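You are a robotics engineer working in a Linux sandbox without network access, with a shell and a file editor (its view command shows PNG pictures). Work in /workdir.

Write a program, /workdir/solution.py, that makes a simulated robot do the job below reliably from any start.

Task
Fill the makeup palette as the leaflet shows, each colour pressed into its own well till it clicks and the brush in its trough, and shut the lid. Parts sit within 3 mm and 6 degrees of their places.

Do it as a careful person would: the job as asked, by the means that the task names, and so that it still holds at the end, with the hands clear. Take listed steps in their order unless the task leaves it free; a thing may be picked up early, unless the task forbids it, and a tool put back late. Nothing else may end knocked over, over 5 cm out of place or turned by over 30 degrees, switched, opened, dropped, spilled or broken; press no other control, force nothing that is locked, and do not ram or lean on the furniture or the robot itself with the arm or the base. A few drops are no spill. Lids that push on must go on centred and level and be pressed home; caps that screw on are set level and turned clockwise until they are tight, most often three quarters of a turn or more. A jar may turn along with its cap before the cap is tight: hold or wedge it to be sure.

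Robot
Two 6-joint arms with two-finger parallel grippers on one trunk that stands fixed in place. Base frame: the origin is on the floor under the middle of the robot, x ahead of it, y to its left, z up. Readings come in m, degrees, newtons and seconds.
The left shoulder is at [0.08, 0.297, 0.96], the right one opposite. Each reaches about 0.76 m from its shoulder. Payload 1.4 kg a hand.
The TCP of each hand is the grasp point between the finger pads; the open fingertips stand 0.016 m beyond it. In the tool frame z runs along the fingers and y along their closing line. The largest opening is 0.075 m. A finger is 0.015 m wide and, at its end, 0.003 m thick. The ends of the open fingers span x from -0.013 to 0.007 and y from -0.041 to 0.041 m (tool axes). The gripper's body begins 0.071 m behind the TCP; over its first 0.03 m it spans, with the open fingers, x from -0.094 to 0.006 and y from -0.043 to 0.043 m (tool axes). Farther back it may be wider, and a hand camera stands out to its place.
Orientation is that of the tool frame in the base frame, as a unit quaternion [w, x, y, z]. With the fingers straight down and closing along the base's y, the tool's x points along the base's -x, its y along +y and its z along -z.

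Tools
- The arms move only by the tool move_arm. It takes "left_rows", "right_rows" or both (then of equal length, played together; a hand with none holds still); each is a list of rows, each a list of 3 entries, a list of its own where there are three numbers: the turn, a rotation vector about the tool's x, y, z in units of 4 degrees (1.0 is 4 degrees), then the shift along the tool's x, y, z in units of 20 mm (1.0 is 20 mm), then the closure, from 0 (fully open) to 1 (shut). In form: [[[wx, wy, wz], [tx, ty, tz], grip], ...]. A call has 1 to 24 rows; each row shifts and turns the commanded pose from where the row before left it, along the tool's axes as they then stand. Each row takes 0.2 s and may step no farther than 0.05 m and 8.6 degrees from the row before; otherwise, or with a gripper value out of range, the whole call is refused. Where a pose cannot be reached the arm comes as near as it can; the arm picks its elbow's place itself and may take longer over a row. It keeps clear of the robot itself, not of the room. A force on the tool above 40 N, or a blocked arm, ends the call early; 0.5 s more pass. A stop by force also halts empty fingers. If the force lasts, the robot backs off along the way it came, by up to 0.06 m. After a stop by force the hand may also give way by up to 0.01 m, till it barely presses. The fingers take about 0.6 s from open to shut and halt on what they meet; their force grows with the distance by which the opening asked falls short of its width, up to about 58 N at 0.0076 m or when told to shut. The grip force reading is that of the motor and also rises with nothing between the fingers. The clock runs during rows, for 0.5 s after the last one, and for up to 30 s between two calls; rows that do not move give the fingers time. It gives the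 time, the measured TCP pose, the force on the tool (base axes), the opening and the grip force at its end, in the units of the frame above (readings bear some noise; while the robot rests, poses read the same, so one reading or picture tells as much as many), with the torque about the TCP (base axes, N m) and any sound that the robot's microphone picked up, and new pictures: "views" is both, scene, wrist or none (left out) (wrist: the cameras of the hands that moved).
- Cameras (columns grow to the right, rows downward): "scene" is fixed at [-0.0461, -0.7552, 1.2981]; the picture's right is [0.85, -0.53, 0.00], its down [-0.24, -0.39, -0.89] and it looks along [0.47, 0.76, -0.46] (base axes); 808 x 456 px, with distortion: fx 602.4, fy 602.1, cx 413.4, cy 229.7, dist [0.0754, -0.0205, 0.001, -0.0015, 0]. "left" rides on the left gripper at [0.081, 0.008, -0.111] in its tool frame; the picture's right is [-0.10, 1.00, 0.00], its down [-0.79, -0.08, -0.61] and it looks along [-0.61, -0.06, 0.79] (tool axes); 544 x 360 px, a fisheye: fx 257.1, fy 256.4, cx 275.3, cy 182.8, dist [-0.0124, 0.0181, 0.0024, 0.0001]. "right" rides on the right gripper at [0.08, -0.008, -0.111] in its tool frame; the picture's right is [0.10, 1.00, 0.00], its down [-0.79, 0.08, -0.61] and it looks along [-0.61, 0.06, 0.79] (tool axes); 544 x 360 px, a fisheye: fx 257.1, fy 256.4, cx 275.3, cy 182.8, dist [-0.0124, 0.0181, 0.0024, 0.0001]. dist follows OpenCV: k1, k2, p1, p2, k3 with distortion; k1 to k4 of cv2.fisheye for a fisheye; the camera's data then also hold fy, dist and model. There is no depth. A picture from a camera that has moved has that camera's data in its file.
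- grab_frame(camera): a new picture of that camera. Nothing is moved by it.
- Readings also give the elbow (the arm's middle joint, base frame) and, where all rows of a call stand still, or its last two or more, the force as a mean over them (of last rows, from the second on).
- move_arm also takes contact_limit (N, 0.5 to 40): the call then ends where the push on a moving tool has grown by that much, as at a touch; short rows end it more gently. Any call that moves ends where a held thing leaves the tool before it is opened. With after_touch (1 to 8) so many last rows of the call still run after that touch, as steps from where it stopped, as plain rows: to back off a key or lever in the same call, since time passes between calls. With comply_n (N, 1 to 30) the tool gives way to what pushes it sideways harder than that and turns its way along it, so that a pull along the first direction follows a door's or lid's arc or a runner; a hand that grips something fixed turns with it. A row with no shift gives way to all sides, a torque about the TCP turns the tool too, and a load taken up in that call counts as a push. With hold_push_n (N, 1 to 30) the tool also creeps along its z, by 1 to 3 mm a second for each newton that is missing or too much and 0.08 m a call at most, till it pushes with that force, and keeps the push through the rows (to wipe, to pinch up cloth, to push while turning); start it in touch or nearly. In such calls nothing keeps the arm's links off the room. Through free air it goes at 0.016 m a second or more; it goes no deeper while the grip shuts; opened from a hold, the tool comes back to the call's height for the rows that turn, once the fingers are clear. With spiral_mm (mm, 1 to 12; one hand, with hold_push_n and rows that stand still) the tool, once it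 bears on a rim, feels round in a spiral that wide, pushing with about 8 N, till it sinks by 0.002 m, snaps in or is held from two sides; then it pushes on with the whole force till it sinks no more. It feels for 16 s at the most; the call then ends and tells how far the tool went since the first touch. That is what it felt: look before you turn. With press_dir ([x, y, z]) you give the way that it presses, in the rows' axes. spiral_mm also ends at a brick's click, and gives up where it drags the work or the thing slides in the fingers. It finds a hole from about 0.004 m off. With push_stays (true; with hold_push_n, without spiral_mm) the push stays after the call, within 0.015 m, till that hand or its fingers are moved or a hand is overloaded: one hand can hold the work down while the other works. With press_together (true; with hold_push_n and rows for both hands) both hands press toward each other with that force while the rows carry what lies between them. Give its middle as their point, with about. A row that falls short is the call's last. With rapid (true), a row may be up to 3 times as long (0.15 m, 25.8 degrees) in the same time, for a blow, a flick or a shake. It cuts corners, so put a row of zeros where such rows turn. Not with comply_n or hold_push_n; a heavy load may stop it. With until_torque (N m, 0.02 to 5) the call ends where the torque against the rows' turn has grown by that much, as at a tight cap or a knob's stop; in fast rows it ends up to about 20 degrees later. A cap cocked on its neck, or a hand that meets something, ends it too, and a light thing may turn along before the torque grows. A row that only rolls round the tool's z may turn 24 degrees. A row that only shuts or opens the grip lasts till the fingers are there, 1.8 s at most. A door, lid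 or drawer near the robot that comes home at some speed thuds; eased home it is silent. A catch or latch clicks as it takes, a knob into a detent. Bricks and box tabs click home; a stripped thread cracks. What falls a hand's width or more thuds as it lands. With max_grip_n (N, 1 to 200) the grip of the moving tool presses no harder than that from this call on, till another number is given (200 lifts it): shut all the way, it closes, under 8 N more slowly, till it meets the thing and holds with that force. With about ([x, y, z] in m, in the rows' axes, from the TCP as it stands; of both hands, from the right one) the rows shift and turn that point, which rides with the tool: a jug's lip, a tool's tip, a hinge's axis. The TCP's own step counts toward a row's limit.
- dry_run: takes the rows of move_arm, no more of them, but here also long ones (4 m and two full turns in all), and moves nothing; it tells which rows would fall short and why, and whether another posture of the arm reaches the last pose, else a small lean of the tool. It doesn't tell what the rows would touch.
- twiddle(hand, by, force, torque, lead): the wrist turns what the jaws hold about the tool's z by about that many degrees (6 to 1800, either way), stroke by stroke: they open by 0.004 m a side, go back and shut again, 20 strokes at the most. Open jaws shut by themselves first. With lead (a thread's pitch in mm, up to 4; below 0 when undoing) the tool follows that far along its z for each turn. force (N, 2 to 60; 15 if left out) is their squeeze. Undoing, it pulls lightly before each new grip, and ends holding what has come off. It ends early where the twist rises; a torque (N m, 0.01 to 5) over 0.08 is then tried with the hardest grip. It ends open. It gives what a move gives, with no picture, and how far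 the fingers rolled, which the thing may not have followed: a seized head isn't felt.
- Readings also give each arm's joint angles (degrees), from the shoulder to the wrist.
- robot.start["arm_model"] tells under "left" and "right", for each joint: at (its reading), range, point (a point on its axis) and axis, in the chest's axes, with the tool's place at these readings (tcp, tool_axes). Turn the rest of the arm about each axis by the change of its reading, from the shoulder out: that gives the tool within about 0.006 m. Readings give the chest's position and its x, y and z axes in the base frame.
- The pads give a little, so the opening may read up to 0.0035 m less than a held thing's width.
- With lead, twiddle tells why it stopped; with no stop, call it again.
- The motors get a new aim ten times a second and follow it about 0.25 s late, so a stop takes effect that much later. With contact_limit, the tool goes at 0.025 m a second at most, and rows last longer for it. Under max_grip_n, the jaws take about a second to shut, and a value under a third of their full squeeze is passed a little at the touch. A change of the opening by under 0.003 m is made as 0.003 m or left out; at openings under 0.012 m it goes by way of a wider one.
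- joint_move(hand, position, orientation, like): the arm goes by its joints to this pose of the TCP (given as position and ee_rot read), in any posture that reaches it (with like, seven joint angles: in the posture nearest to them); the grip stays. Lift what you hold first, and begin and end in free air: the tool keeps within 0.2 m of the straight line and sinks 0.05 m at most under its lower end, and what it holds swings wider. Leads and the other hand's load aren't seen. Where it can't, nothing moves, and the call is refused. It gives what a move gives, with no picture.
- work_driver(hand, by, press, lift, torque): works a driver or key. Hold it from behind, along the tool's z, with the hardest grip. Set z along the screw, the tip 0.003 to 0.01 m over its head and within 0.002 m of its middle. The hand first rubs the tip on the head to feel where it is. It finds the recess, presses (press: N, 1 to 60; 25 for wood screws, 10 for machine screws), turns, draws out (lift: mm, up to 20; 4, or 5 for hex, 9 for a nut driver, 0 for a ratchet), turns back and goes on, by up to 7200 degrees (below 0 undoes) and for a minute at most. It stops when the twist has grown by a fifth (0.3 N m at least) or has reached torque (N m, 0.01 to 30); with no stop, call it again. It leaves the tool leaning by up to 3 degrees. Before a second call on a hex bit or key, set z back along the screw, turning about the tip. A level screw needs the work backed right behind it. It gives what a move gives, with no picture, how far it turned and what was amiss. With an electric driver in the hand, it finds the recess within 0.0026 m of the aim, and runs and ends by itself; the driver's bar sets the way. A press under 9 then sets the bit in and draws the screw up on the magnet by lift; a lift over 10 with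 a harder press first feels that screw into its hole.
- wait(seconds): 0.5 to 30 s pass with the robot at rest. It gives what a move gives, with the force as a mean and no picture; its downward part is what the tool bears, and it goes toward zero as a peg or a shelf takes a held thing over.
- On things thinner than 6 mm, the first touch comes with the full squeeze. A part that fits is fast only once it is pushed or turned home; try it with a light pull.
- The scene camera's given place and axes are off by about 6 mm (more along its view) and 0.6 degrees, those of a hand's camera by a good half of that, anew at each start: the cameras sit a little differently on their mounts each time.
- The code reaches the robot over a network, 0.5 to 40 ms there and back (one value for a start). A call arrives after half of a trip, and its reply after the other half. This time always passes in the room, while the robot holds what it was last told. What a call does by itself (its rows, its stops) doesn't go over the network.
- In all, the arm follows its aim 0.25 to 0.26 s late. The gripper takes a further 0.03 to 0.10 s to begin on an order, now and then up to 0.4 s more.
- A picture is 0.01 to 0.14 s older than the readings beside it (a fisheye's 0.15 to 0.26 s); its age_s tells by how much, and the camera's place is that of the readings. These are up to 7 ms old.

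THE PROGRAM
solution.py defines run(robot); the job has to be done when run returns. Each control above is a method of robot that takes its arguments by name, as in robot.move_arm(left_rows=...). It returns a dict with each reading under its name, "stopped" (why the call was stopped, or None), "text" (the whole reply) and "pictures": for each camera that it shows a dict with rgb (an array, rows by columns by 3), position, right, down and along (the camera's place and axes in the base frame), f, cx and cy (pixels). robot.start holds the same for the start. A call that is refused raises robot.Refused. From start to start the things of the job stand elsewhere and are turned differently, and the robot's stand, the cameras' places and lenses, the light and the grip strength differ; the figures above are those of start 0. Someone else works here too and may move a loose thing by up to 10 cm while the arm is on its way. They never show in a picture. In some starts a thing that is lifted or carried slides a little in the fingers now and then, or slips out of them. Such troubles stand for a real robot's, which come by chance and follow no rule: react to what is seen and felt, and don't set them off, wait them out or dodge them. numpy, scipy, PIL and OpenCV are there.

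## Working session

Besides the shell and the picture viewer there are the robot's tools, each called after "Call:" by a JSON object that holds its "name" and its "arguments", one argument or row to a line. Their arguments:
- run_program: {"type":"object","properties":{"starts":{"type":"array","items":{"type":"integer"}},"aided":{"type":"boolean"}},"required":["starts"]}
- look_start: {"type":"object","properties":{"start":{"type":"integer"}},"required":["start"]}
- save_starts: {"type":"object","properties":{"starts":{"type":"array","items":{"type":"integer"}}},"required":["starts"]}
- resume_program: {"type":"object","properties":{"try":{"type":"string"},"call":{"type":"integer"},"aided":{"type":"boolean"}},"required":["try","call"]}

Start 0 reads:
t: 0.0
left_position: [0.3597, 0.2451, 0.9554]
left_ee_rot: [0.0, 0.001, 1.0, -0.004]
left_contact_force: [-0.5, 0.2, 0.9]
left_torque: [0.04, 0.02, 0.0]
left_opening: 0.0749
left_grasp_force: 0.2
left_joint angles: [8.8, 16.6, 0.0, 91.0, 72.2, 89.5, 8.8]
left_elbow: [0.1551, 0.2851, 1.213]
right_position: [0.2869, -0.4224, 0.9865]
right_ee_rot: [-0.003, 0.003, 1.0, -0.005]
right_contact_force: [0.2, 0.2, 0.0]
right_torque: [0.03, -0.03, -0.02]
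right_opening: 0.0749
right_grasp_force: 0.0
right_joint angles: [-23.9, 5.7, 0.0, 97.2, 77.3, 90.7, -23.6]
right_elbow: [0.102, -0.319, 1.2229]
chest position: [0.0002, -0.0, 0.9599]
chest axes: [[1.0, -0.0004, 0.0], [0.0004, 1.0, 0.0], [0.0, 0.0, 1.0]]
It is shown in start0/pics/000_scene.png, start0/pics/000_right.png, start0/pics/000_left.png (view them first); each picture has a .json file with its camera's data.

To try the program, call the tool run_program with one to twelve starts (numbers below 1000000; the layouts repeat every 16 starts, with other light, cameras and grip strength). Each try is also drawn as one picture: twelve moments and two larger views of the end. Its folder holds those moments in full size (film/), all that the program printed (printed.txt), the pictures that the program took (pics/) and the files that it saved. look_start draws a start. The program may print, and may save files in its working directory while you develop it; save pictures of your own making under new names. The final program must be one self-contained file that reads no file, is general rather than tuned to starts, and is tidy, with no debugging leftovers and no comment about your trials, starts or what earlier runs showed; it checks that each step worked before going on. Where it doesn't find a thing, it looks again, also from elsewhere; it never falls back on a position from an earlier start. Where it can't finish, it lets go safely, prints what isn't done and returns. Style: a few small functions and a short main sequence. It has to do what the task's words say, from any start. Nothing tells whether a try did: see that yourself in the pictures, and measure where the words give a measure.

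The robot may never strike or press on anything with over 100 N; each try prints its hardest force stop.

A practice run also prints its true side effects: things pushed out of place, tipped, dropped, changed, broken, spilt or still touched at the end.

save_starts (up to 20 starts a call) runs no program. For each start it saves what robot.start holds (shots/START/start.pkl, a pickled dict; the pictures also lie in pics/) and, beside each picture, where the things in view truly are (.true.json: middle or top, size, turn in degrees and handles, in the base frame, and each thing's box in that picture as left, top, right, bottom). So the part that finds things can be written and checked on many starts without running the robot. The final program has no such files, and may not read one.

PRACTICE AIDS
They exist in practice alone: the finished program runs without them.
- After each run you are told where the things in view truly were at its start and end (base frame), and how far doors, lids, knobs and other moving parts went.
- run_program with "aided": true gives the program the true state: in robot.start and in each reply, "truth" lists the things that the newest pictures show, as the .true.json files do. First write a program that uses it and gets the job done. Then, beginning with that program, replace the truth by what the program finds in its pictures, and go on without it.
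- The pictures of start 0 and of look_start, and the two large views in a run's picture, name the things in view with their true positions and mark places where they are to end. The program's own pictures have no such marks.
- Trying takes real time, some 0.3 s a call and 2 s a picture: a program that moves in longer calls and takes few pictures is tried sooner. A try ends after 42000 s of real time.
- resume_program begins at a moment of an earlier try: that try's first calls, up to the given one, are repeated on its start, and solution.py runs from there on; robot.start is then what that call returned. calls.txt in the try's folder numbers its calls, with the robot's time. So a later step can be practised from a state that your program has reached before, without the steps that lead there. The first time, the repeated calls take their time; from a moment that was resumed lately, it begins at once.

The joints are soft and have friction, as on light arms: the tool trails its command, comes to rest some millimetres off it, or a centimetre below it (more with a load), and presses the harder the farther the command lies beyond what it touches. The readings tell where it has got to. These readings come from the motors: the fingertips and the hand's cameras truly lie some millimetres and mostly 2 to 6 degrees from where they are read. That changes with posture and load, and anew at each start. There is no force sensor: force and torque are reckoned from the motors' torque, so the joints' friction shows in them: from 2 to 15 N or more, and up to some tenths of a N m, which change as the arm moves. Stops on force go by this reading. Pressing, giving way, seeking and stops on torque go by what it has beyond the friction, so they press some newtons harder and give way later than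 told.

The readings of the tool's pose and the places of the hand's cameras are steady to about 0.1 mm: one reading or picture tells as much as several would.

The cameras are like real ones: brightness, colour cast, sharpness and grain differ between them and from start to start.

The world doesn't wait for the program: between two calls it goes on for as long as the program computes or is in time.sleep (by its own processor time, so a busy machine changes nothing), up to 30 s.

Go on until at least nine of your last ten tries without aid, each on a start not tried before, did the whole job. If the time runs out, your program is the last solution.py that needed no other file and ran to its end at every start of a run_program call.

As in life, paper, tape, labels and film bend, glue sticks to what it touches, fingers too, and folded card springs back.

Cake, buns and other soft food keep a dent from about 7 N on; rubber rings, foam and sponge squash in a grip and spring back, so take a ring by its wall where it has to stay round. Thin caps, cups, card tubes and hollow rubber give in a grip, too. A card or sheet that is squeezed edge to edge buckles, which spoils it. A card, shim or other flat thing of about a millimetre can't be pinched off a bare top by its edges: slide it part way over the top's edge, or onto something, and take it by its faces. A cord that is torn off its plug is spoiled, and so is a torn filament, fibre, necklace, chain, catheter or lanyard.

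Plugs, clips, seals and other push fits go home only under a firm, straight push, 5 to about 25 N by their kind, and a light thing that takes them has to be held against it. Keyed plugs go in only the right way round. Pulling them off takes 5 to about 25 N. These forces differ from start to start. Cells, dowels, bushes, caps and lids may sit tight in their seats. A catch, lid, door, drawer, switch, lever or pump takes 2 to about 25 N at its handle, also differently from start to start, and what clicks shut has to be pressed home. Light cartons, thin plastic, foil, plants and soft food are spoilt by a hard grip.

```bash
cd /workdir; ls -laR . | head -50; cat start0/pics/*.json; nproc; free -g; python3 -c "import cv2, scipy, numpy; print(cv2.__version__, scipy.__version__, numpy.__version__)"
```

```text
.:
total 16
drwxr-xr-x  4 agent agent 4096 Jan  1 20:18 .
drwxr-xr-x 22 root  root  4096 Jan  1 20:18 ..
drwxr-xr-x  2 agent agent 4096 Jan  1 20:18 pics
drwxr-xr-x  3 agent agent 4096 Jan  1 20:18 start0

./pics:
total 8
drwxr-xr-x 2 agent agent 4096 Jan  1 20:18 .
drwxr-xr-x 4 agent agent 4096 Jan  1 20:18 ..

./start0:
total 12
drwxr-xr-x 3 agent agent 4096 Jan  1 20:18 .
drwxr-xr-x 4 agent agent 4096 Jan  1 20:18 ..
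drwxr-xr-x 2 agent agent 4096 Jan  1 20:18 pics

./start0/pics:
total 1064
drwxr-xr-x 2 agent agent   4096 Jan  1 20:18 .
drwxr-xr-x 3 agent agent   4096 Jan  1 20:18 ..
-rw-r--r-- 1 agent agent    275 Jan  1  1970 000_left.json
-rw-r--r-- 1 agent agent 291751 Jan  1  1970 000_left.png
-rw-r--r-- 1 agent agent    274 Jan  1  1970 000_right.json
-rw-r--r-- 1 agent agent 315684 Jan  1  1970 000_right.png
-rw-r--r-- 1 agent agent    275 Jan  1  1970 000_scene.json
-rw-r--r-- 1 agent agent 453482 Jan  1  1970 000_scene.png
{"position": [0.2798, 0.2544, 1.0667], "right": [0.0993, 0.995, -0.0109], "down": [0.7854, -0.0716, 0.6148], "along": [0.6109, -0.0696, -0.7887], "f": 257.1, "cx": 275.3, "cy": 182.8, "fy": 256.4, "dist": [-0.0124, 0.0181, 0.0024, 0.0001], "model": "fisheye", "age_s": 0.249}{"position": [0.2078, -0.429, 1.0977], "right": [-0.091, 0.9958, -0.0105], "down": [0.7912, 0.0787, 0.6065], "along": [0.6049, 0.0469, -0.7949], "f": 257.1, "cx": 275.3, "cy": 182.8, "fy": 256.4, "dist": [-0.0124, 0.0181, 0.0024, 0.0001], "model": "fisheye", "age_s": 0.182}{"position": [-0.0461, -0.7552, 1.2981], "right": [0.8507, -0.5256, 0.0], "down": [-0.2418, -0.3914, -0.8879], "along": [0.4667, 0.7554, -0.46], "f": 602.4, "cx": 413.4, "cy": 229.7, "fy": 602.1, "dist": [0.0754, -0.0205, 0.001, -0.0015, 0], "model": "radial", "age_s": 0.07}2
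               total        used        free      shared  buff/cache   available
Mem:               3           0           3           0           0           3
Swap:              0           0           0
4.12.0 1.16.1 2.3.5
```

View /workdir/start0/pics/000_scene.png

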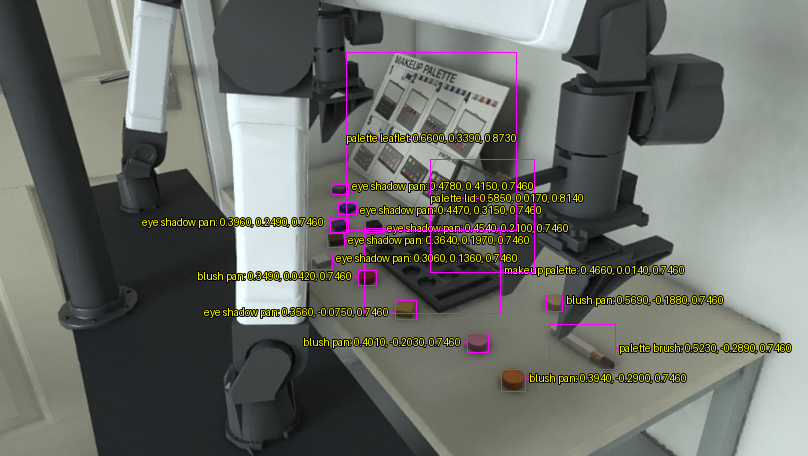

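View /workdir/start0/pics/000_right.png

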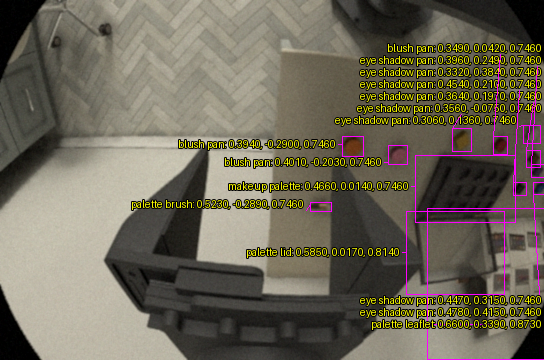

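View /workdir/start0/pics/000_left.png

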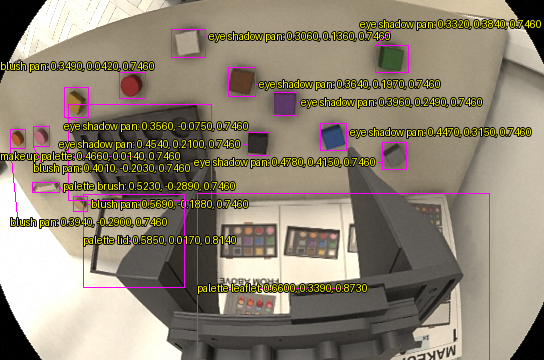

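Call:
{"name": "save_starts", "arguments": {
  "starts": [0,1,2,3,4,5,6,7,8,9,10,11,12,13,14,15]
}}

```text
shots/0: start.pkl, pics/000_scene.true.json, pics/000_right.true.json, pics/000_left.true.json
shots/1: start.pkl, pics/000_scene.true.json, pics/000_right.true.json, pics/000_left.true.json
shots/2: start.pkl, pics/000_scene.true.json, pics/000_right.true.json, pics/000_left.true.json
shots/3: start.pkl, pics/000_scene.true.json, pics/000_right.true.json, pics/000_left.true.json
shots/4: start.pkl, pics/000_scene.true.json, pics/000_right.true.json, pics/000_left.true.json
shots/5: start.pkl, pics/000_scene.true.json, pics/000_right.true.json, pics/000_left.true.json
shots/6: start.pkl, pics/000_scene.true.json, pics/000_right.true.json, pics/000_left.true.json
shots/7: start.pkl, pics/000_scene.true.json, pics/000_right.true.json, pics/000_left.true.json
shots/8: start.pkl, pics/000_scene.true.json, pics/000_right.true.json, pics/000_left.true.json
shots/9: start.pkl, pics/000_scene.true.json, pics/000_right.true.json, pics/000_left.true.json
shots/10: start.pkl, pics/000_scene.true.json, pics/000_right.true.json, pics/000_left.true.json
shots/11: start.pkl, pics/000_scene.true.json, pics/000_right.true.json, pics/000_left.true.json
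shots/12: start.pkl, pics/000_scene.true.json, pics/000_right.true.json, pics/000_left.true.json
shots/13: start.pkl, pics/000_scene.true.json, pics/000_right.true.json, pics/000_left.true.json
shots/14: start.pkl, pics/000_scene.true.json, pics/000_right.true.json, pics/000_left.true.json
shots/15: start.pkl, pics/000_scene.true.json, pics/000_right.true.json, pics/000_left.true.json
```

```bash
cd /workdir; ls -R shots/0; cat shots/0/pics/000_scene.true.json; echo; python3 -c "
import pickle
d=pickle.load(open('shots/0/start.pkl','rb'))
for k,v in d.items():
    if k=='pictures':
        for c,p in v.items():
            print(c,{a:(b if a!='rgb' else b.shape) for a,b in p.items()})
    else: print(k,repr(v))
"
```

```text
shots/0:
pics
start.pkl

shots/0/pics:
000_left.json
000_left.png
000_left.true.json
000_right.json
000_right.png
000_right.true.json
000_scene.json
000_scene.png
000_scene.true.json
{"time_s": 0.0, "things": [{"name": "makeup palette", "centre": [0.466, 0.014, 0.746], "size": [0.24, 0.144, 0.012], "yaw": -89.0, "tilt": 0, "foot_top_z": [0.74, 0.752], "box": [364, 228, 500, 313]}, {"name": "palette brush", "centre": [0.523, -0.289, 0.746], "size": [0.11, 0.013, 0.013], "yaw": -85.0, "tilt": 0, "foot_top_z": [0.74, 0.753], "box": [549, 324, 615, 369]}, {"name": "eye shadow pan", "centre": [0.306, 0.136, 0.746], "size": [0.028, 0.028, 0.013], "yaw": 91.0, "tilt": 0, "foot_top_z": [0.74, 0.753], "box": [311, 253, 332, 269]}, {"name": "eye shadow pan", "centre": [0.356, -0.075, 0.746], "size": [0.028, 0.028, 0.013], "yaw": -134.0, "tilt": 0, "foot_top_z": [0.74, 0.753], "box": [395, 300, 416, 319]}, {"name": "eye shadow pan", "centre": [0.364, 0.197, 0.746], "size": [0.028, 0.028, 0.013], "yaw": 163.0, "tilt": 0, "foot_top_z": [0.74, 0.753], "box": [327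, 233, 344, 247]}, {"name": "eye shadow pan", "centre": [0.454, 0.21, 0.746], "size": [0.028, 0.028, 0.013], "yaw": 171.0, "tilt": 0, "foot_top_z": [0.74, 0.753], "box": [365, 219, 383, 232]}, {"name": "eye shadow pan", "centre": [0.332, 0.384, 0.746], "size": [0.028, 0.028, 0.013], "yaw": 87.0, "tilt": 0, "foot_top_z": [0.74, 0.753]}, {"name": "eye shadow pan", "centre": [0.447, 0.315, 0.746], "size": [0.028, 0.028, 0.013], "yaw": 110.0, "tilt": 0, "foot_top_z": [0.74, 0.753], "box": [338, 202, 356, 214]}, {"name": "eye shadow pan", "centre": [0.396, 0.249, 0.746], "size": [0.028, 0.028, 0.013], "yaw": -3.0, "tilt": 0, "foot_top_z": [0.74, 0.753], "box": [330, 218, 348, 232]}, {"name": "eye shadow pan", "centre": [0.478, 0.415, 0.746], "size": [0.028, 0.028, 0.013], "yaw": 37.0, "tilt": 0, "foot_top_z": [0.74, 0.753], "box": [331, 184, 348, 194]}, {"name": "blush pan", "centre": [0.401, -0.203, 0.746], "size": [0.03, 0.03, 0.013], "yaw": -2.0, "tilt": 0, "foot_top_z": [0.74, 0.753], "box": [467, 333, 488, 352]}, {"name": "blush pan", "centre": [0.349, 0.042, 0.746], "size": [0.03, 0.03, 0.013], "yaw": -143.0, "tilt": 0, "foot_top_z": [0.74, 0.753], "box": [358, 270, 376, 285]}, {"name": "blush pan", "centre": [0.394, -0.29, 0.746], "size": [0.03, 0.03, 0.013], "yaw": -48.0, "tilt": 0, "foot_top_z": [0.74, 0.753], "box": [501, 369, 525, 391]}, {"name": "blush pan", "centre": [0.569, -0.188, 0.746], "size": [0.03, 0.03, 0.013], "yaw": -78.0, "tilt": 0, "foot_top_z": [0.74, 0.753], "box": [546, 295, 562, 311]}, {"name": "palette leaflet", "centre": [0.66, 0.339, 0.873], "size": [0.42, 0.193, 0.265], "yaw": -89.0, "tilt": 0, "foot_top_z": [0.74, 1.005], "box": [346, 52, 516, 230]}, {"name": "palette lid", "centre": [0.585, 0.017, 0.814], "handles": [[0.622, 0.018, 0.881]],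 "moves": "turns", "axis": [-0.02, 1.0, 0.0], "pivot": [0.541, 0.016, 0.752], "now": 118.0, "shut_open": [0.0, 118.0], "box": [430, 159, 534, 272]}]}
stopped None
text 't: 0.0\nleft_position: [0.3597, 0.2451, 0.9554]\nleft_ee_rot: [0.0, 0.001, 1.0, -0.004]\nleft_contact_force: [-0.5, 0.2, 0.9]\nleft_torque: [0.04, 0.02, 0.0]\nleft_opening: 0.0749\nleft_grasp_force: 0.2\nleft_joint angles: [8.8, 16.6, 0.0, 91.0, 72.2, 89.5, 8.8]\nleft_elbow: [0.1551, 0.2851, 1.213]\nright_position: [0.2869, -0.4224, 0.9865]\nright_ee_rot: [-0.003, 0.003, 1.0, -0.005]\nright_contact_force: [0.2, 0.2, 0.0]\nright_torque: [0.03, -0.03, -0.02]\nright_opening: 0.0749\nright_grasp_force: 0.0\nright_joint angles: [-23.9, 5.7, 0.0, 97.2, 77.3, 90.7, -23.6]\nright_elbow: [0.102, -0.319, 1.2229]\nchest position: [0.0002, -0.0, 0.9599]\nchest axes: [[1.0, -0.0004, 0.0], [0.0004, 1.0, 0.0], [0.0, 0.0, 1.0]]'
t 0.0
left_position [0.3597, 0.2451, 0.9554]
left_ee_rot [0.0, 0.001, 1.0, -0.004]
left_contact_force [-0.5, 0.2, 0.9]
left_torque [0.04, 0.02, 0.0]
left_opening 0.0749
left_grasp_force 0.2
left_joint angles [8.8, 16.6, 0.0, 91.0, 72.2, 89.5, 8.8]
left_elbow [0.1551, 0.2851, 1.213]
right_position [0.2869, -0.4224, 0.9865]
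right_ee_rot [-0.003, 0.003, 1.0, -0.005]
right_contact_force [0.2, 0.2, 0.0]
right_torque [0.03, -0.03, -0.02]
right_opening 0.0749
right_grasp_force 0.0
right_joint angles [-23.9, 5.7, 0.0, 97.2, 77.3, 90.7, -23.6]
right_elbow [0.102, -0.319, 1.2229]
chest position [0.0002, -0.0, 0.9599]
chest axes [[1.0, -0.0004, 0.0], [0.0004, 1.0, 0.0], [0.0, 0.0, 1.0]]
scene {'position': array([-0.0461, -0.7552,  1.2981]), 'right': array([ 0.8507, -0.5256,  0.    ]), 'down': array([-0.2418, -0.3914, -0.8879]), 'along': array([ 0.4667,  0.7554, -0.46  ]), 'f': 602.4, 'cx': 413.4, 'cy': 229.7, 'fy': 602.1, 'dist': array([ 0.0754, -0.0205,  0.001 , -0.0015,  0.    ]), 'model': 'radial', 'age_s': 0.07, 'rgb': (456, 808, 3)}
right {'position': array([ 0.2078, -0.429 ,  1.0977]), 'right': array([-0.091 ,  0.9958, -0.0105]), 'down': array([0.7912, 0.0787, 0.6065]), 'along': array([ 0.6049,  0.0469, -0.7949]), 'f': 257.1, 'cx': 275.3, 'cy': 182.8, 'fy': 256.4, 'dist': array([-0.0124,  0.0181,  0.0024,  0.0001]), 'model': 'fisheye', 'age_s': 0.182, 'rgb': (360, 544, 3)}
left {'position': array([0.2798, 0.2544, 1.0667]), 'right': array([ 0.0993,  0.995 , -0.0109]), 'down': array([ 0.7854, -0.0716,  0.6148]), 'along': array([ 0.6109, -0.0696, -0.7887]), 'f': 257.1, 'cx': 275.3, 'cy': 182.8, 'fy': 256.4, 'dist': array([-0.0124,  0.0181,  0.0024,  0.0001]), 'model': 'fisheye', 'age_s': 0.249, 'rgb': (360, 544, 3)}
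arm_model {'left': {'at': [8.82, 16.65, 0.0, 91.01, 72.22, 89.47, 8.75], 'range': [[-148.0, 173.0], [-88.0, 118.0], [0.0, 0.0], [2.0, 175.0], [-88.0, 88.0], [2.0, 178.0], [-118.0, 118.0]], 'point': [[0.06, 0.3, -0.0409], [0.0798, 0.2969, 0.0], [0.0798, 0.2969, 0.0], [0.1545, 0.2853, 0.2529], [0.4032, 0.2467, 0.2358], [0.4424, 0.2407, 0.1619], [0.4034, 0.2464, 0.1265]], 'axis': [[0.0, 0.0, -1.0], [0.1533, 0.9882, 0.0], [0.0, 0.0, 0.0], [0.1533, 0.9882, 0.0], [0.1533, 0.9882, 0.0], [0.9882, -0.1533, 0.0023], [-0.0008, 0.0095, 1.0]], 'slides': [False, False, False, False, False, False, False], 'tcp': [0.3595, 0.2452, -0.0045], 'tool_axes': [[-1.0, 0.0011, -0.0008], [0.0011, 1.0, -0.0095], [0.0008, -0.0095, -1.0]]}, 'right': {'at': [-23.94, 5.65, 0.0, 97.25, 77.27, 90.68, -23.62], 'range': [[-148.0, 173.0], [-88.0, 118.0], [0.0, 0.0], [2.0, 175.0], [-88.0, 88.0], [2.0, 178.0], [-118.0, 118.0]], 'point': [[0.06, -0.3, -0.0409], [0.0783, -0.3081, 0.0], [0.0783, -0.3081, 0.0], [0.1021, -0.3187, 0.2627], [0.3326, -0.421, 0.2665], [0.3685, -0.437, 0.1924], [0.3321, -0.4213, 0.1572]], 'axis': [[0.0, 0.0, 1.0], [0.4059, 0.9139, 0.0], [0.0, 0.0, 0.0], [0.4059, 0.9139, 0.0], [0.4059, 0.9139, 0.0], [-0.9139, 0.4059, 0.003], [-0.0075, -0.0096, -0.9999]], 'slides': [False, False, False, False, False, False, False], 'tcp': [0.2871, -0.4223, 0.0265], 'tool_axes': [[-1.0, 0.0057, 0.0075], [0.0057, 0.9999, -0.0096], [-0.0075, -0.0096, -0.9999]]}}
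```

```bash
cd /workdir; mkdir -p v; cat > ov.py <<'E'
import pickle, json, numpy as np, cv2
for g in range(4):
    rows=[]
    for s in range(4*g,4*g+4):
        d=pickle.load(open(f'shots/{s}/start.pkl','rb'))
        p=d['pictures']
        a=p['scene']['rgb']; 
        a=cv2.resize(a,(int(a.shape[1]*360/a.shape[0]),360))
        rows.append(np.hstack([a,p['left']['rgb'][::-1,::-1],p['right']['rgb'][::-1,::-1]]))
    w=max(r.shape[1] for r in rows)
    rows=[np.pad(r,((0,0),(0,w-r.shape[1]),(0,0))) for r in rows]
    cv2.imwrite(f'v/ov{g}.png',np.vstack(rows)[:,:,::-1])
for s in range(16):
    T={}
    for c in ['scene','left','right']:
        for t in json.load(open(f'shots/{s}/pics/000_{c}.true.json'))['things']:
            T[(t['name'],tuple(t['centre']))]=t
    d=pickle.load(open(f'shots/{s}/start.pkl','rb'))
    print('---',s,d['left_position'],d['right_position'],d['chest position'],d['pictures']['scene']['position'])
    for k,t in T.items():
        if 'pan' not in t['name']: print('  ',{a:b for a,b in t.items() if a not in('box','tilt','moves')})
    print('  pans',[(t['name'][0],)+tuple(t['centre'][:2]) for t in T.values() if 'pan' in t['name']], set(tuple(t['size']) for t in T.values() if 'pan' in t['name']))
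E
python3 ov.py
```

```text
--- 0 [0.3597, 0.2451, 0.9554] [0.2869, -0.4224, 0.9865] [0.0002, -0.0, 0.9599] [-0.0461 -0.7552  1.2981]
   {'name': 'makeup palette', 'centre': [0.466, 0.014, 0.746], 'size': [0.24, 0.144, 0.012], 'yaw': -89.0, 'foot_top_z': [0.74, 0.752]}
   {'name': 'palette brush', 'centre': [0.523, -0.289, 0.746], 'size': [0.11, 0.013, 0.013], 'yaw': -85.0, 'foot_top_z': [0.74, 0.753]}
   {'name': 'palette leaflet', 'centre': [0.66, 0.339, 0.873], 'size': [0.42, 0.193, 0.265], 'yaw': -89.0, 'foot_top_z': [0.74, 1.005]}
   {'name': 'palette lid', 'centre': [0.585, 0.017, 0.814], 'handles': [[0.622, 0.018, 0.881]], 'axis': [-0.02, 1.0, 0.0], 'pivot': [0.541, 0.016, 0.752], 'now': 118.0, 'shut_open': [0.0, 118.0]}
  pans [('e', 0.306, 0.136), ('e', 0.356, -0.075), ('e', 0.364, 0.197), ('e', 0.454, 0.21), ('e', 0.332, 0.384), ('e', 0.447, 0.315), ('e', 0.396, 0.249), ('e', 0.478, 0.415), ('b', 0.401, -0.203), ('b', 0.349, 0.042), ('b', 0.394, -0.29), ('b', 0.569, -0.188)] {(0.028, 0.028, 0.013), (0.03, 0.03, 0.013)}
--- 1 [0.3079, 0.1294, 0.9563] [0.3108, -0.1253, 0.9984] [-0.0, 0.0001, 0.9599] [ 0.0146 -0.0077  1.477 ]
   {'name': 'makeup palette', 'centre': [0.382, -0.094, 0.746], 'size': [0.24, 0.144, 0.012], 'yaw': -82.0, 'foot_top_z': [0.74, 0.752]}
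   {'name': 'palette brush', 'centre': [0.384, -0.295, 0.746], 'size': [0.11, 0.013, 0.013], 'yaw': 83.0, 'foot_top_z': [0.74, 0.753]}
   {'name': 'palette lid', 'centre': [0.5, -0.078, 0.814], 'handles': [[0.536, -0.073, 0.881]], 'axis': [-0.14, 0.99, 0.0], 'pivot': [0.457, -0.084, 0.752], 'now': 118.0, 'shut_open': [0.0, 118.0]}
   {'name': 'palette leaflet', 'centre': [0.584, 0.255, 0.873], 'size': [0.42, 0.193, 0.265], 'yaw': -90.0, 'foot_top_z': [0.74, 1.005]}
  pans [('e', 0.188, 0.051), ('e', 0.29, 0.209), ('e', 0.437, 0.076), ('e', 0.369, 0.214), ('e', 0.421, 0.13), ('e', 0.269, 0.102), ('e', 0.259, 0.011), ('e', 0.371, 0.297), ('b', 0.189, -0.195), ('b', 0.219, -0.403), ('b', 0.289, -0.275), ('b', 0.456, -0.366)] {(0.028, 0.028, 0.013), (0.03, 0.03, 0.013)}
--- 2 [0.3479, 0.2402, 0.9808] [0.2686, -0.0558, 0.9967] [0.0, 0.0001, 0.96] [ 0.0399 -0.725   1.0764]
   {'name': 'makeup palette', 'centre': [0.489, -0.01, 0.746], 'size': [0.24, 0.144, 0.012], 'yaw': -87.0, 'foot_top_z': [0.74, 0.752]}
   {'name': 'palette brush', 'centre': [0.517, -0.23, 0.746], 'size': [0.11, 0.013, 0.013], 'yaw': 0.0, 'foot_top_z': [0.74, 0.753]}
   {'name': 'palette leaflet', 'centre': [0.644, 0.345, 0.873], 'size': [0.42, 0.193, 0.265], 'yaw': -88.0, 'foot_top_z': [0.74, 1.005]}
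   {'name': 'palette lid', 'centre': [0.608, -0.005, 0.814], 'handles': [[0.644, -0.003, 0.881]], 'axis': [-0.05, 1.0, 0.0], 'pivot': [0.564, -0.007, 0.752], 'now': 118.0, 'shut_open': [0.0, 118.0]}
  pans [('e', 0.371, 0.144), ('e', 0.448, 0.363), ('e', 0.401, 0.275), ('e', 0.31, 0.322), ('e', 0.372, -0.088), ('e', 0.346, 0.217), ('e', 0.456, 0.212), ('e', 0.296, 0.158), ('b', 0.384, -0.211), ('b', 0.427, -0.268), ('b', 0.312, -0.141), ('b', 0.376, 0.046)] {(0.028, 0.028, 0.013), (0.03, 0.03, 0.013)}
--- 3 [0.2538, 0.0988, 1.0068] [0.3077, -0.131, 0.9565] [0.0, -0.0, 0.9599] [-0.0155  0.3683  2.1129]
   {'name': 'makeup palette', 'centre': [0.471, -0.118, 0.746], 'size': [0.24, 0.144, 0.012], 'yaw': 170.0, 'foot_top_z': [0.74, 0.752]}
   {'name': 'palette brush', 'centre': [0.384, -0.299, 0.746], 'size': [0.11, 0.013, 0.013], 'yaw': -77.0, 'foot_top_z': [0.74, 0.753]}
   {'name': 'palette lid', 'centre': [0.451, -0.235, 0.814], 'handles': [[0.445, -0.271, 0.881]], 'axis': [0.99, -0.17, 0.0], 'pivot': [0.459, -0.192, 0.752], 'now': 118.0, 'shut_open': [0.0, 118.0]}
  pans [('e', 0.327, 0.009), ('e', 0.269, 0.14), ('e', 0.506, 0.009), ('e', 0.434, 0.03), ('e', 0.446, 0.099), ('e', 0.393, 0.141), ('e', 0.402, 0.25), ('e', 0.263, 0.27), ('b', 0.271, 0.01), ('b', 0.298, -0.08), ('b', 0.274, -0.16), ('b', 0.309, -0.339)] {(0.028, 0.028, 0.013), (0.03, 0.03, 0.013)}
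--- 4 [0.2674, 0.0513, 0.9567] [0.3315, -0.2143, 0.9554] [-0.0, -0.0001, 0.9599] [0.0205 0.0768 1.8343]
   {'name': 'makeup palette', 'centre': [0.375, -0.043, 0.746], 'size': [0.24, 0.144, 0.012], 'yaw': -90.0, 'foot_top_z': [0.74, 0.752]}
   {'name': 'palette brush', 'centre': [0.52, -0.158, 0.746], 'size': [0.11, 0.013, 0.013], 'yaw': 115.0, 'foot_top_z': [0.74, 0.753]}
   {'name': 'palette lid', 'centre': [0.494, -0.042, 0.814], 'handles': [[0.531, -0.042, 0.881]], 'axis': [0.0, 1.0, 0.0], 'pivot': [0.45, -0.043, 0.752], 'now': 118.0, 'shut_open': [0.0, 118.0]}
   {'name': 'palette leaflet', 'centre': [0.584, 0.255, 0.873], 'size': [0.42, 0.193, 0.265], 'yaw': -90.0, 'foot_top_z': [0.74, 1.005]}
  pans [('e', 0.235, 0.01), ('e', 0.268, -0.201), ('e', 0.297, 0.209), ('e', 0.246, 0.282), ('e', 0.235, 0.109), ('e', 0.399, 0.216), ('e', 0.195, -0.074), ('e', 0.223, 0.17), ('b', 0.373, -0.266), ('b', 0.526, -0.382), ('b', 0.278, -0.323), ('b', 0.354, -0.444)] {(0.028, 0.028, 0.013), (0.03, 0.03, 0.013)}
--- 5 [0.2405, 0.4832, 1.0239] [0.2796, -0.4382, 0.954] [0.0002, 0.0, 0.96] [-0.1847 -0.6688  1.8207]
   {'name': 'makeup palette', 'centre': [0.638, -0.053, 0.746], 'size': [0.24, 0.144, 0.012], 'yaw': 71.0, 'foot_top_z': [0.74, 0.752]}
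   {'name': 'palette brush', 'centre': [0.676, -0.26, 0.746], 'size': [0.11, 0.013, 0.013], 'yaw': -151.0, 'foot_top_z': [0.74, 0.753]}
   {'name': 'door lever', 'centre': [0.239, 0.622, 1.021], 'handles': [[0.208, 0.544, 1.022]], 'axis': [0.0, -1.0, 0.0], 'pivot': [0.278, 0.602, 1.02], 'now': -0.0, 'shut_open': [0.0, 40.0]}
   {'name': 'door', 'centre': [-0.05, 0.622, 0.999], 'handles': [[0.222, 0.542, 0.978]], 'axis': [0.0, 0.0, -1.0], 'pivot': [-0.442, 0.598, 1.0], 'now': 0.0, 'shut_open': [0.0, 100.0]}
  pans [('e', 0.518, 0.138), ('e', 0.49, 0.279), ('e', 0.622, 0.38), ('e', 0.448, 0.123), ('e', 0.567, 0.258), ('e', 0.521, 0.443), ('e', 0.437, 0.366), ('e', 0.573, 0.313), ('b', 0.464, 0.035), ('b', 0.411, -0.157), ('b', 0.539, -0.354), ('b', 0.483, -0.268)] {(0.028, 0.028, 0.013), (0.03, 0.03, 0.013)}
--- 6 [0.319, 0.0967, 0.9559] [0.3563, -0.1688, 0.9553] [0.0, 0.0, 0.9598] [ 0.0312 -0.004   1.4931]
   {'name': 'makeup palette', 'centre': [0.513, -0.05, 0.746], 'size': [0.24, 0.144, 0.012], 'yaw': -93.0, 'foot_top_z': [0.74, 0.752]}
   {'name': 'palette brush', 'centre': [0.441, -0.214, 0.746], 'size': [0.11, 0.013, 0.013], 'yaw': -2.0, 'foot_top_z': [0.74, 0.753]}
   {'name': 'palette lid', 'centre': [0.632, -0.055, 0.814], 'handles': [[0.668, -0.057, 0.881]], 'axis': [0.05, 1.0, 0.0], 'pivot': [0.588, -0.053, 0.752], 'now': 118.0, 'shut_open': [0.0, 118.0]}
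  pans [('e', 0.44, 0.155), ('e', 0.372, 0.128), ('e', 0.507, 0.253), ('e', 0.482, 0.348), ('e', 0.567, 0.138), ('e', 0.512, 0.115), ('e', 0.349, 0.185), ('e', 0.371, 0.03), ('b', 0.382, -0.267), ('b', 0.378, -0.129), ('b', 0.733, -0.218), ('b', 0.619, -0.21)] {(0.028, 0.028, 0.013), (0.03, 0.03, 0.013)}
--- 7 [0.2711, 0.0422, 0.9972] [0.2816, -0.2758, 0.9551] [-0.0, 0.0001, 0.96] [ 0.2384 -0.0548  1.8173]
   {'name': 'makeup palette', 'centre': [0.578, -0.129, 0.746], 'size': [0.24, 0.144, 0.012], 'yaw': -93.0, 'foot_top_z': [0.74, 0.752]}
   {'name': 'palette brush', 'centre': [0.493, -0.335, 0.746], 'size': [0.11, 0.013, 0.013], 'yaw': -162.0, 'foot_top_z': [0.74, 0.753]}
   {'name': 'door lever', 'centre': [0.239, 0.472, 1.021], 'handles': [[0.208, 0.394, 1.022]], 'axis': [0.0, -1.0, 0.0], 'pivot': [0.278, 0.452, 1.02], 'now': -0.0, 'shut_open': [0.0, 40.0]}
  pans [('e', 0.451, 0.215), ('e', 0.464, -0.119), ('e', 0.572, 0.15), ('e', 0.534, 0.236), ('e', 0.429, -0.173), ('e', 0.409, -0.273), ('e', 0.514, 0.09), ('e', 0.45, -0.03), ('b', 0.417, -0.429), ('b', 0.717, -0.373), ('b', 0.462, -0.264), ('b', 0.615, -0.323)] {(0.028, 0.028, 0.013), (0.03, 0.03, 0.013)}
--- 8 [0.3095, 0.1274, 0.9559] [0.3125, -0.1196, 0.9556] [0.0001, -0.0, 0.9599] [ 0.0015 -0.8603  1.1052]
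   {'name': 'makeup palette', 'centre': [0.522, -0.077, 0.746], 'size': [0.24, 0.144, 0.012], 'yaw': -91.0, 'foot_top_z': [0.74, 0.752]}
   {'name': 'palette brush', 'centre': [0.641, -0.265, 0.746], 'size': [0.11, 0.013, 0.013], 'yaw': -5.0, 'foot_top_z': [0.74, 0.753]}
   {'name': 'palette lid', 'centre': [0.641, -0.08, 0.814], 'handles': [[0.678, -0.081, 0.881]], 'axis': [0.02, 1.0, 0.0], 'pivot': [0.597, -0.079, 0.752], 'now': 118.0, 'shut_open': [0.0, 118.0]}
   {'name': 'door lever', 'centre': [0.189, 0.522, 1.021], 'handles': [[0.158, 0.444, 1.022]], 'axis': [0.0, -1.0, 0.0], 'pivot': [0.228, 0.502, 1.02], 'now': -0.0, 'shut_open': [0.0, 40.0]}
  pans [('e', 0.553, 0.258), ('e', 0.463, 0.147), ('e', 0.401, 0.134), ('e', 0.473, 0.213), ('e', 0.373, -0.119), ('e', 0.484, 0.096), ('e', 0.398, 0.251), ('e', 0.571, 0.33), ('b', 0.45, -0.258), ('b', 0.414, -0.439), ('b', 0.504, -0.359), ('b', 0.349, -0.229)] {(0.028, 0.028, 0.013), (0.03, 0.03, 0.013)}
--- 9 [0.2704, 0.0292, 0.9941] [0.3169, -0.2349, 0.9561] [0.0001, -0.0, 0.9601] [-0.0536 -0.7929  1.2196]
   {'name': 'makeup palette', 'centre': [0.456, -0.204, 0.746], 'size': [0.24, 0.144, 0.012], 'yaw': 167.0, 'foot_top_z': [0.74, 0.752]}
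   {'name': 'palette brush', 'centre': [0.476, -0.362, 0.746], 'size': [0.11, 0.013, 0.013], 'yaw': -171.0, 'foot_top_z': [0.74, 0.753]}
   {'name': 'palette lid', 'centre': [0.429, -0.32, 0.814], 'handles': [[0.421, -0.355, 0.881]], 'axis': [0.97, -0.23, 0.0], 'pivot': [0.439, -0.277, 0.752], 'now': 118.0, 'shut_open': [0.0, 118.0]}
   {'name': 'palette leaflet', 'centre': [0.584, 0.205, 0.873], 'size': [0.42, 0.193, 0.265], 'yaw': -90.0, 'foot_top_z': [0.74, 1.005]}
  pans [('e', 0.315, 0.051), ('e', 0.277, 0.124), ('e', 0.376, 0.149), ('e', 0.236, -0.086), ('e', 0.277, 0.246), ('e', 0.281, 0.19), ('e', 0.34, -0.008), ('e', 0.483, -0.047), ('b', 0.267, -0.156), ('b', 0.364, -0.353), ('b', 0.301, -0.402), ('b', 0.273, -0.345)] {(0.028, 0.028, 0.013), (0.03, 0.03, 0.013)}
--- 10 [0.3546, 0.1762, 0.9569] [0.3041, -0.1382, 0.9947] [0.0, -0.0001, 0.9601] [0.0151 0.0021 1.477 ]
   {'name': 'makeup palette', 'centre': [0.393, -0.142, 0.746], 'size': [0.24, 0.144, 0.012], 'yaw': 176.0, 'foot_top_z': [0.74, 0.752]}
   {'name': 'palette brush', 'centre': [0.405, -0.362, 0.746], 'size': [0.11, 0.013, 0.013], 'yaw': -61.0, 'foot_top_z': [0.74, 0.753]}
   {'name': 'palette lid', 'centre': [0.385, -0.261, 0.814], 'handles': [[0.382, -0.297, 0.881]], 'axis': [1.0, -0.07, 0.0], 'pivot': [0.388, -0.217, 0.752], 'now': 118.0, 'shut_open': [0.0, 118.0]}
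   {'name': 'palette leaflet', 'centre': [0.584, 0.255, 0.873], 'size': [0.42, 0.193, 0.265], 'yaw': -90.0, 'foot_top_z': [0.74, 1.005]}
  pans [('e', 0.316, 0.024), ('e', 0.276, 0.236), ('e', 0.358, 0.134), ('e', 0.293, 0.113), ('e', 0.443, -0.021), ('e', 0.45, 0.178), ('e', 0.206, 0.041), ('e', 0.296, 0.308), ('b', 0.252, -0.424), ('b', 0.42, -0.27), ('b', 0.221, -0.166), ('b', 0.25, -0.291)] {(0.028, 0.028, 0.013), (0.03, 0.03, 0.013)}
--- 11 [0.3187, 0.0935, 0.9552] [0.3339, -0.2085, 0.9551] [0.0001, -0.0001, 0.96] [-0.0636 -0.8503  1.0667]
   {'name': 'makeup palette', 'centre': [0.401, -0.153, 0.746], 'size': [0.24, 0.144, 0.012], 'yaw': -87.0, 'foot_top_z': [0.74, 0.752]}
   {'name': 'palette brush', 'centre': [0.37, -0.388, 0.746], 'size': [0.11, 0.013, 0.013], 'yaw': -106.0, 'foot_top_z': [0.74, 0.753]}
   {'name': 'palette lid', 'centre': [0.519, -0.148, 0.814], 'handles': [[0.556, -0.146, 0.881]], 'axis': [-0.05, 1.0, 0.0], 'pivot': [0.475, -0.15, 0.752], 'now': 118.0, 'shut_open': [0.0, 118.0]}
   {'name': 'palette leaflet', 'centre': [0.602, 0.094, 0.873], 'size': [0.42, 0.193, 0.265], 'yaw': -91.0, 'foot_top_z': [0.74, 1.005]}
  pans [('e', 0.344, 0.226), ('e', 0.447, 0.032), ('e', 0.427, 0.162), ('e', 0.333, 0.004), ('e', 0.367, 0.096), ('e', 0.303, 0.137), ('e', 0.272, -0.043), ('e', 0.247, 0.123), ('b', 0.282, -0.295), ('b', 0.629, -0.179), ('b', 0.466, -0.376), ('b', 0.253, -0.235)] {(0.028, 0.028, 0.013), (0.03, 0.03, 0.013)}
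--- 12 [0.3285, 0.2152, 0.9558] [0.2666, -0.0594, 1.006] [0.0001, 0.0001, 0.96] [ 0.0593 -0.8058  1.0618]
   {'name': 'makeup palette', 'centre': [0.474, -0.029, 0.746], 'size': [0.24, 0.144, 0.012], 'yaw': -92.0, 'foot_top_z': [0.74, 0.752]}
   {'name': 'palette brush', 'centre': [0.614, -0.213, 0.746], 'size': [0.11, 0.013, 0.013], 'yaw': -161.0, 'foot_top_z': [0.74, 0.753]}
   {'name': 'palette lid', 'centre': [0.593, -0.034, 0.814], 'handles': [[0.63, -0.035, 0.881]], 'axis': [0.04, 1.0, 0.0], 'pivot': [0.549, -0.032, 0.752], 'now': 118.0, 'shut_open': [0.0, 118.0]}
   {'name': 'door lever', 'centre': [0.189, 0.572, 1.021], 'handles': [[0.158, 0.494, 1.022]], 'axis': [0.0, -1.0, 0.0], 'pivot': [0.228, 0.552, 1.02], 'now': -0.0, 'shut_open': [0.0, 40.0]}
  pans [('e', 0.591, 0.081), ('e', 0.557, 0.181), ('e', 0.416, 0.226), ('e', 0.345, 0.064), ('e', 0.379, 0.168), ('e', 0.478, 0.201), ('e', 0.588, 0.274), ('e', 0.44, 0.347), ('b', 0.663, -0.078), ('b', 0.593, -0.34), ('b', 0.485, -0.228), ('b', 0.365, -0.239)] {(0.028, 0.028, 0.013), (0.03, 0.03, 0.013)}
--- 13 [0.3551, 0.1725, 0.9569] [0.3112, -0.1193, 0.9786] [-0.0, 0.0001, 0.9599] [ 0.1592 -0.7561  1.211 ]
   {'name': 'makeup palette', 'centre': [0.589, -0.081, 0.746], 'size': [0.24, 0.144, 0.012], 'yaw': -161.0, 'foot_top_z': [0.74, 0.752]}
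   {'name': 'palette brush', 'centre': [0.529, -0.248, 0.746], 'size': [0.11, 0.013, 0.013], 'yaw': -171.0, 'foot_top_z': [0.74, 0.753]}
   {'name': 'palette lid', 'centre': [0.628, -0.194, 0.814], 'handles': [[0.64, -0.228, 0.881]], 'axis': [0.95, 0.33, 0.0], 'pivot': [0.613, -0.152, 0.752], 'now': 118.0, 'shut_open': [0.0, 118.0]}
   {'name': 'palette leaflet', 'centre': [0.726, 0.298, 0.873], 'size': [0.42, 0.193, 0.265], 'yaw': -89.0, 'foot_top_z': [0.74, 1.005]}
  pans [('e', 0.45, 0.28), ('e', 0.491, 0.112), ('e', 0.578, 0.309), ('e', 0.524, 0.24), ('e', 0.483, 0.378), ('e', 0.379, 0.151), ('e', 0.58, 0.158), ('e', 0.366, 0.29), ('b', 0.479, -0.325), ('b', 0.579, 0.105), ('b', 0.389, -0.301), ('b', 0.332, 0.0)] {(0.028, 0.028, 0.013), (0.03, 0.03, 0.013)}
--- 14 [0.2623, 0.0722, 1.0095] [0.3301, -0.2143, 0.9563] [-0.0002, 0.0, 0.9601] [-0.1264 -0.6878  1.1075]
   {'name': 'makeup palette', 'centre': [0.595, -0.169, 0.746], 'size': [0.24, 0.144, 0.012], 'yaw': -148.0, 'foot_top_z': [0.74, 0.752]}
   {'name': 'palette brush', 'centre': [0.366, -0.345, 0.746], 'size': [0.11, 0.013, 0.013], 'yaw': 91.0, 'foot_top_z': [0.74, 0.753]}
   {'name': 'palette lid', 'centre': [0.658, -0.27, 0.814], 'handles': [[0.677, -0.301, 0.881]], 'axis': [0.85, 0.53, 0.0], 'pivot': [0.635, -0.233, 0.752], 'now': 118.0, 'shut_open': [0.0, 118.0]}
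  pans [('e', 0.525, 0.069), ('e', 0.434, 0.335), ('e', 0.56, 0.204), ('e', 0.47, -0.002), ('e', 0.384, -0.069), ('e', 0.399, 0.138), ('e', 0.373, -0.005), ('e', 0.367, 0.063), ('b', 0.544, -0.35), ('b', 0.349, -0.17), ('b', 0.411, -0.225), ('b', 0.443, -0.344)] {(0.028, 0.028, 0.013), (0.03, 0.03, 0.013)}
--- 15 [0.3247, 0.2217, 0.9878] [0.3077, -0.1266, 0.9562] [0.0001, 0.0001, 0.9601] [-0.0366  0.1101  2.1055]
   {'name': 'makeup palette', 'centre': [0.578, 0.026, 0.746], 'size': [0.24, 0.144, 0.012], 'yaw': 179.0, 'foot_top_z': [0.74, 0.752]}
   {'name': 'palette brush', 'centre': [0.489, -0.173, 0.746], 'size': [0.11, 0.013, 0.013], 'yaw': -60.0, 'foot_top_z': [0.74, 0.753]}
   {'name': 'palette lid', 'centre': [0.576, -0.093, 0.814], 'handles': [[0.576, -0.129, 0.881]], 'axis': [1.0, -0.01, 0.0], 'pivot': [0.577, -0.049, 0.752], 'now': 118.0, 'shut_open': [0.0, 118.0]}
   {'name': 'palette leaflet', 'centre': [0.652, 0.34, 0.873], 'size': [0.42, 0.193, 0.265], 'yaw': -84.0, 'foot_top_z': [0.74, 1.005]}
  pans [('e', 0.37, 0.063), ('e', 0.309, 0.098), ('e', 0.448, 0.392), ('e', 0.366, 0.19), ('e', 0.483, 0.287), ('e', 0.419, 0.032), ('e', 0.393, 0.254), ('e', 0.486, 0.157), ('b', 0.676, -0.099), ('b', 0.317, -0.121), ('b', 0.32, -0.331), ('b', 0.312, 0.036)] {(0.028, 0.028, 0.013), (0.03, 0.03, 0.013)}
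```

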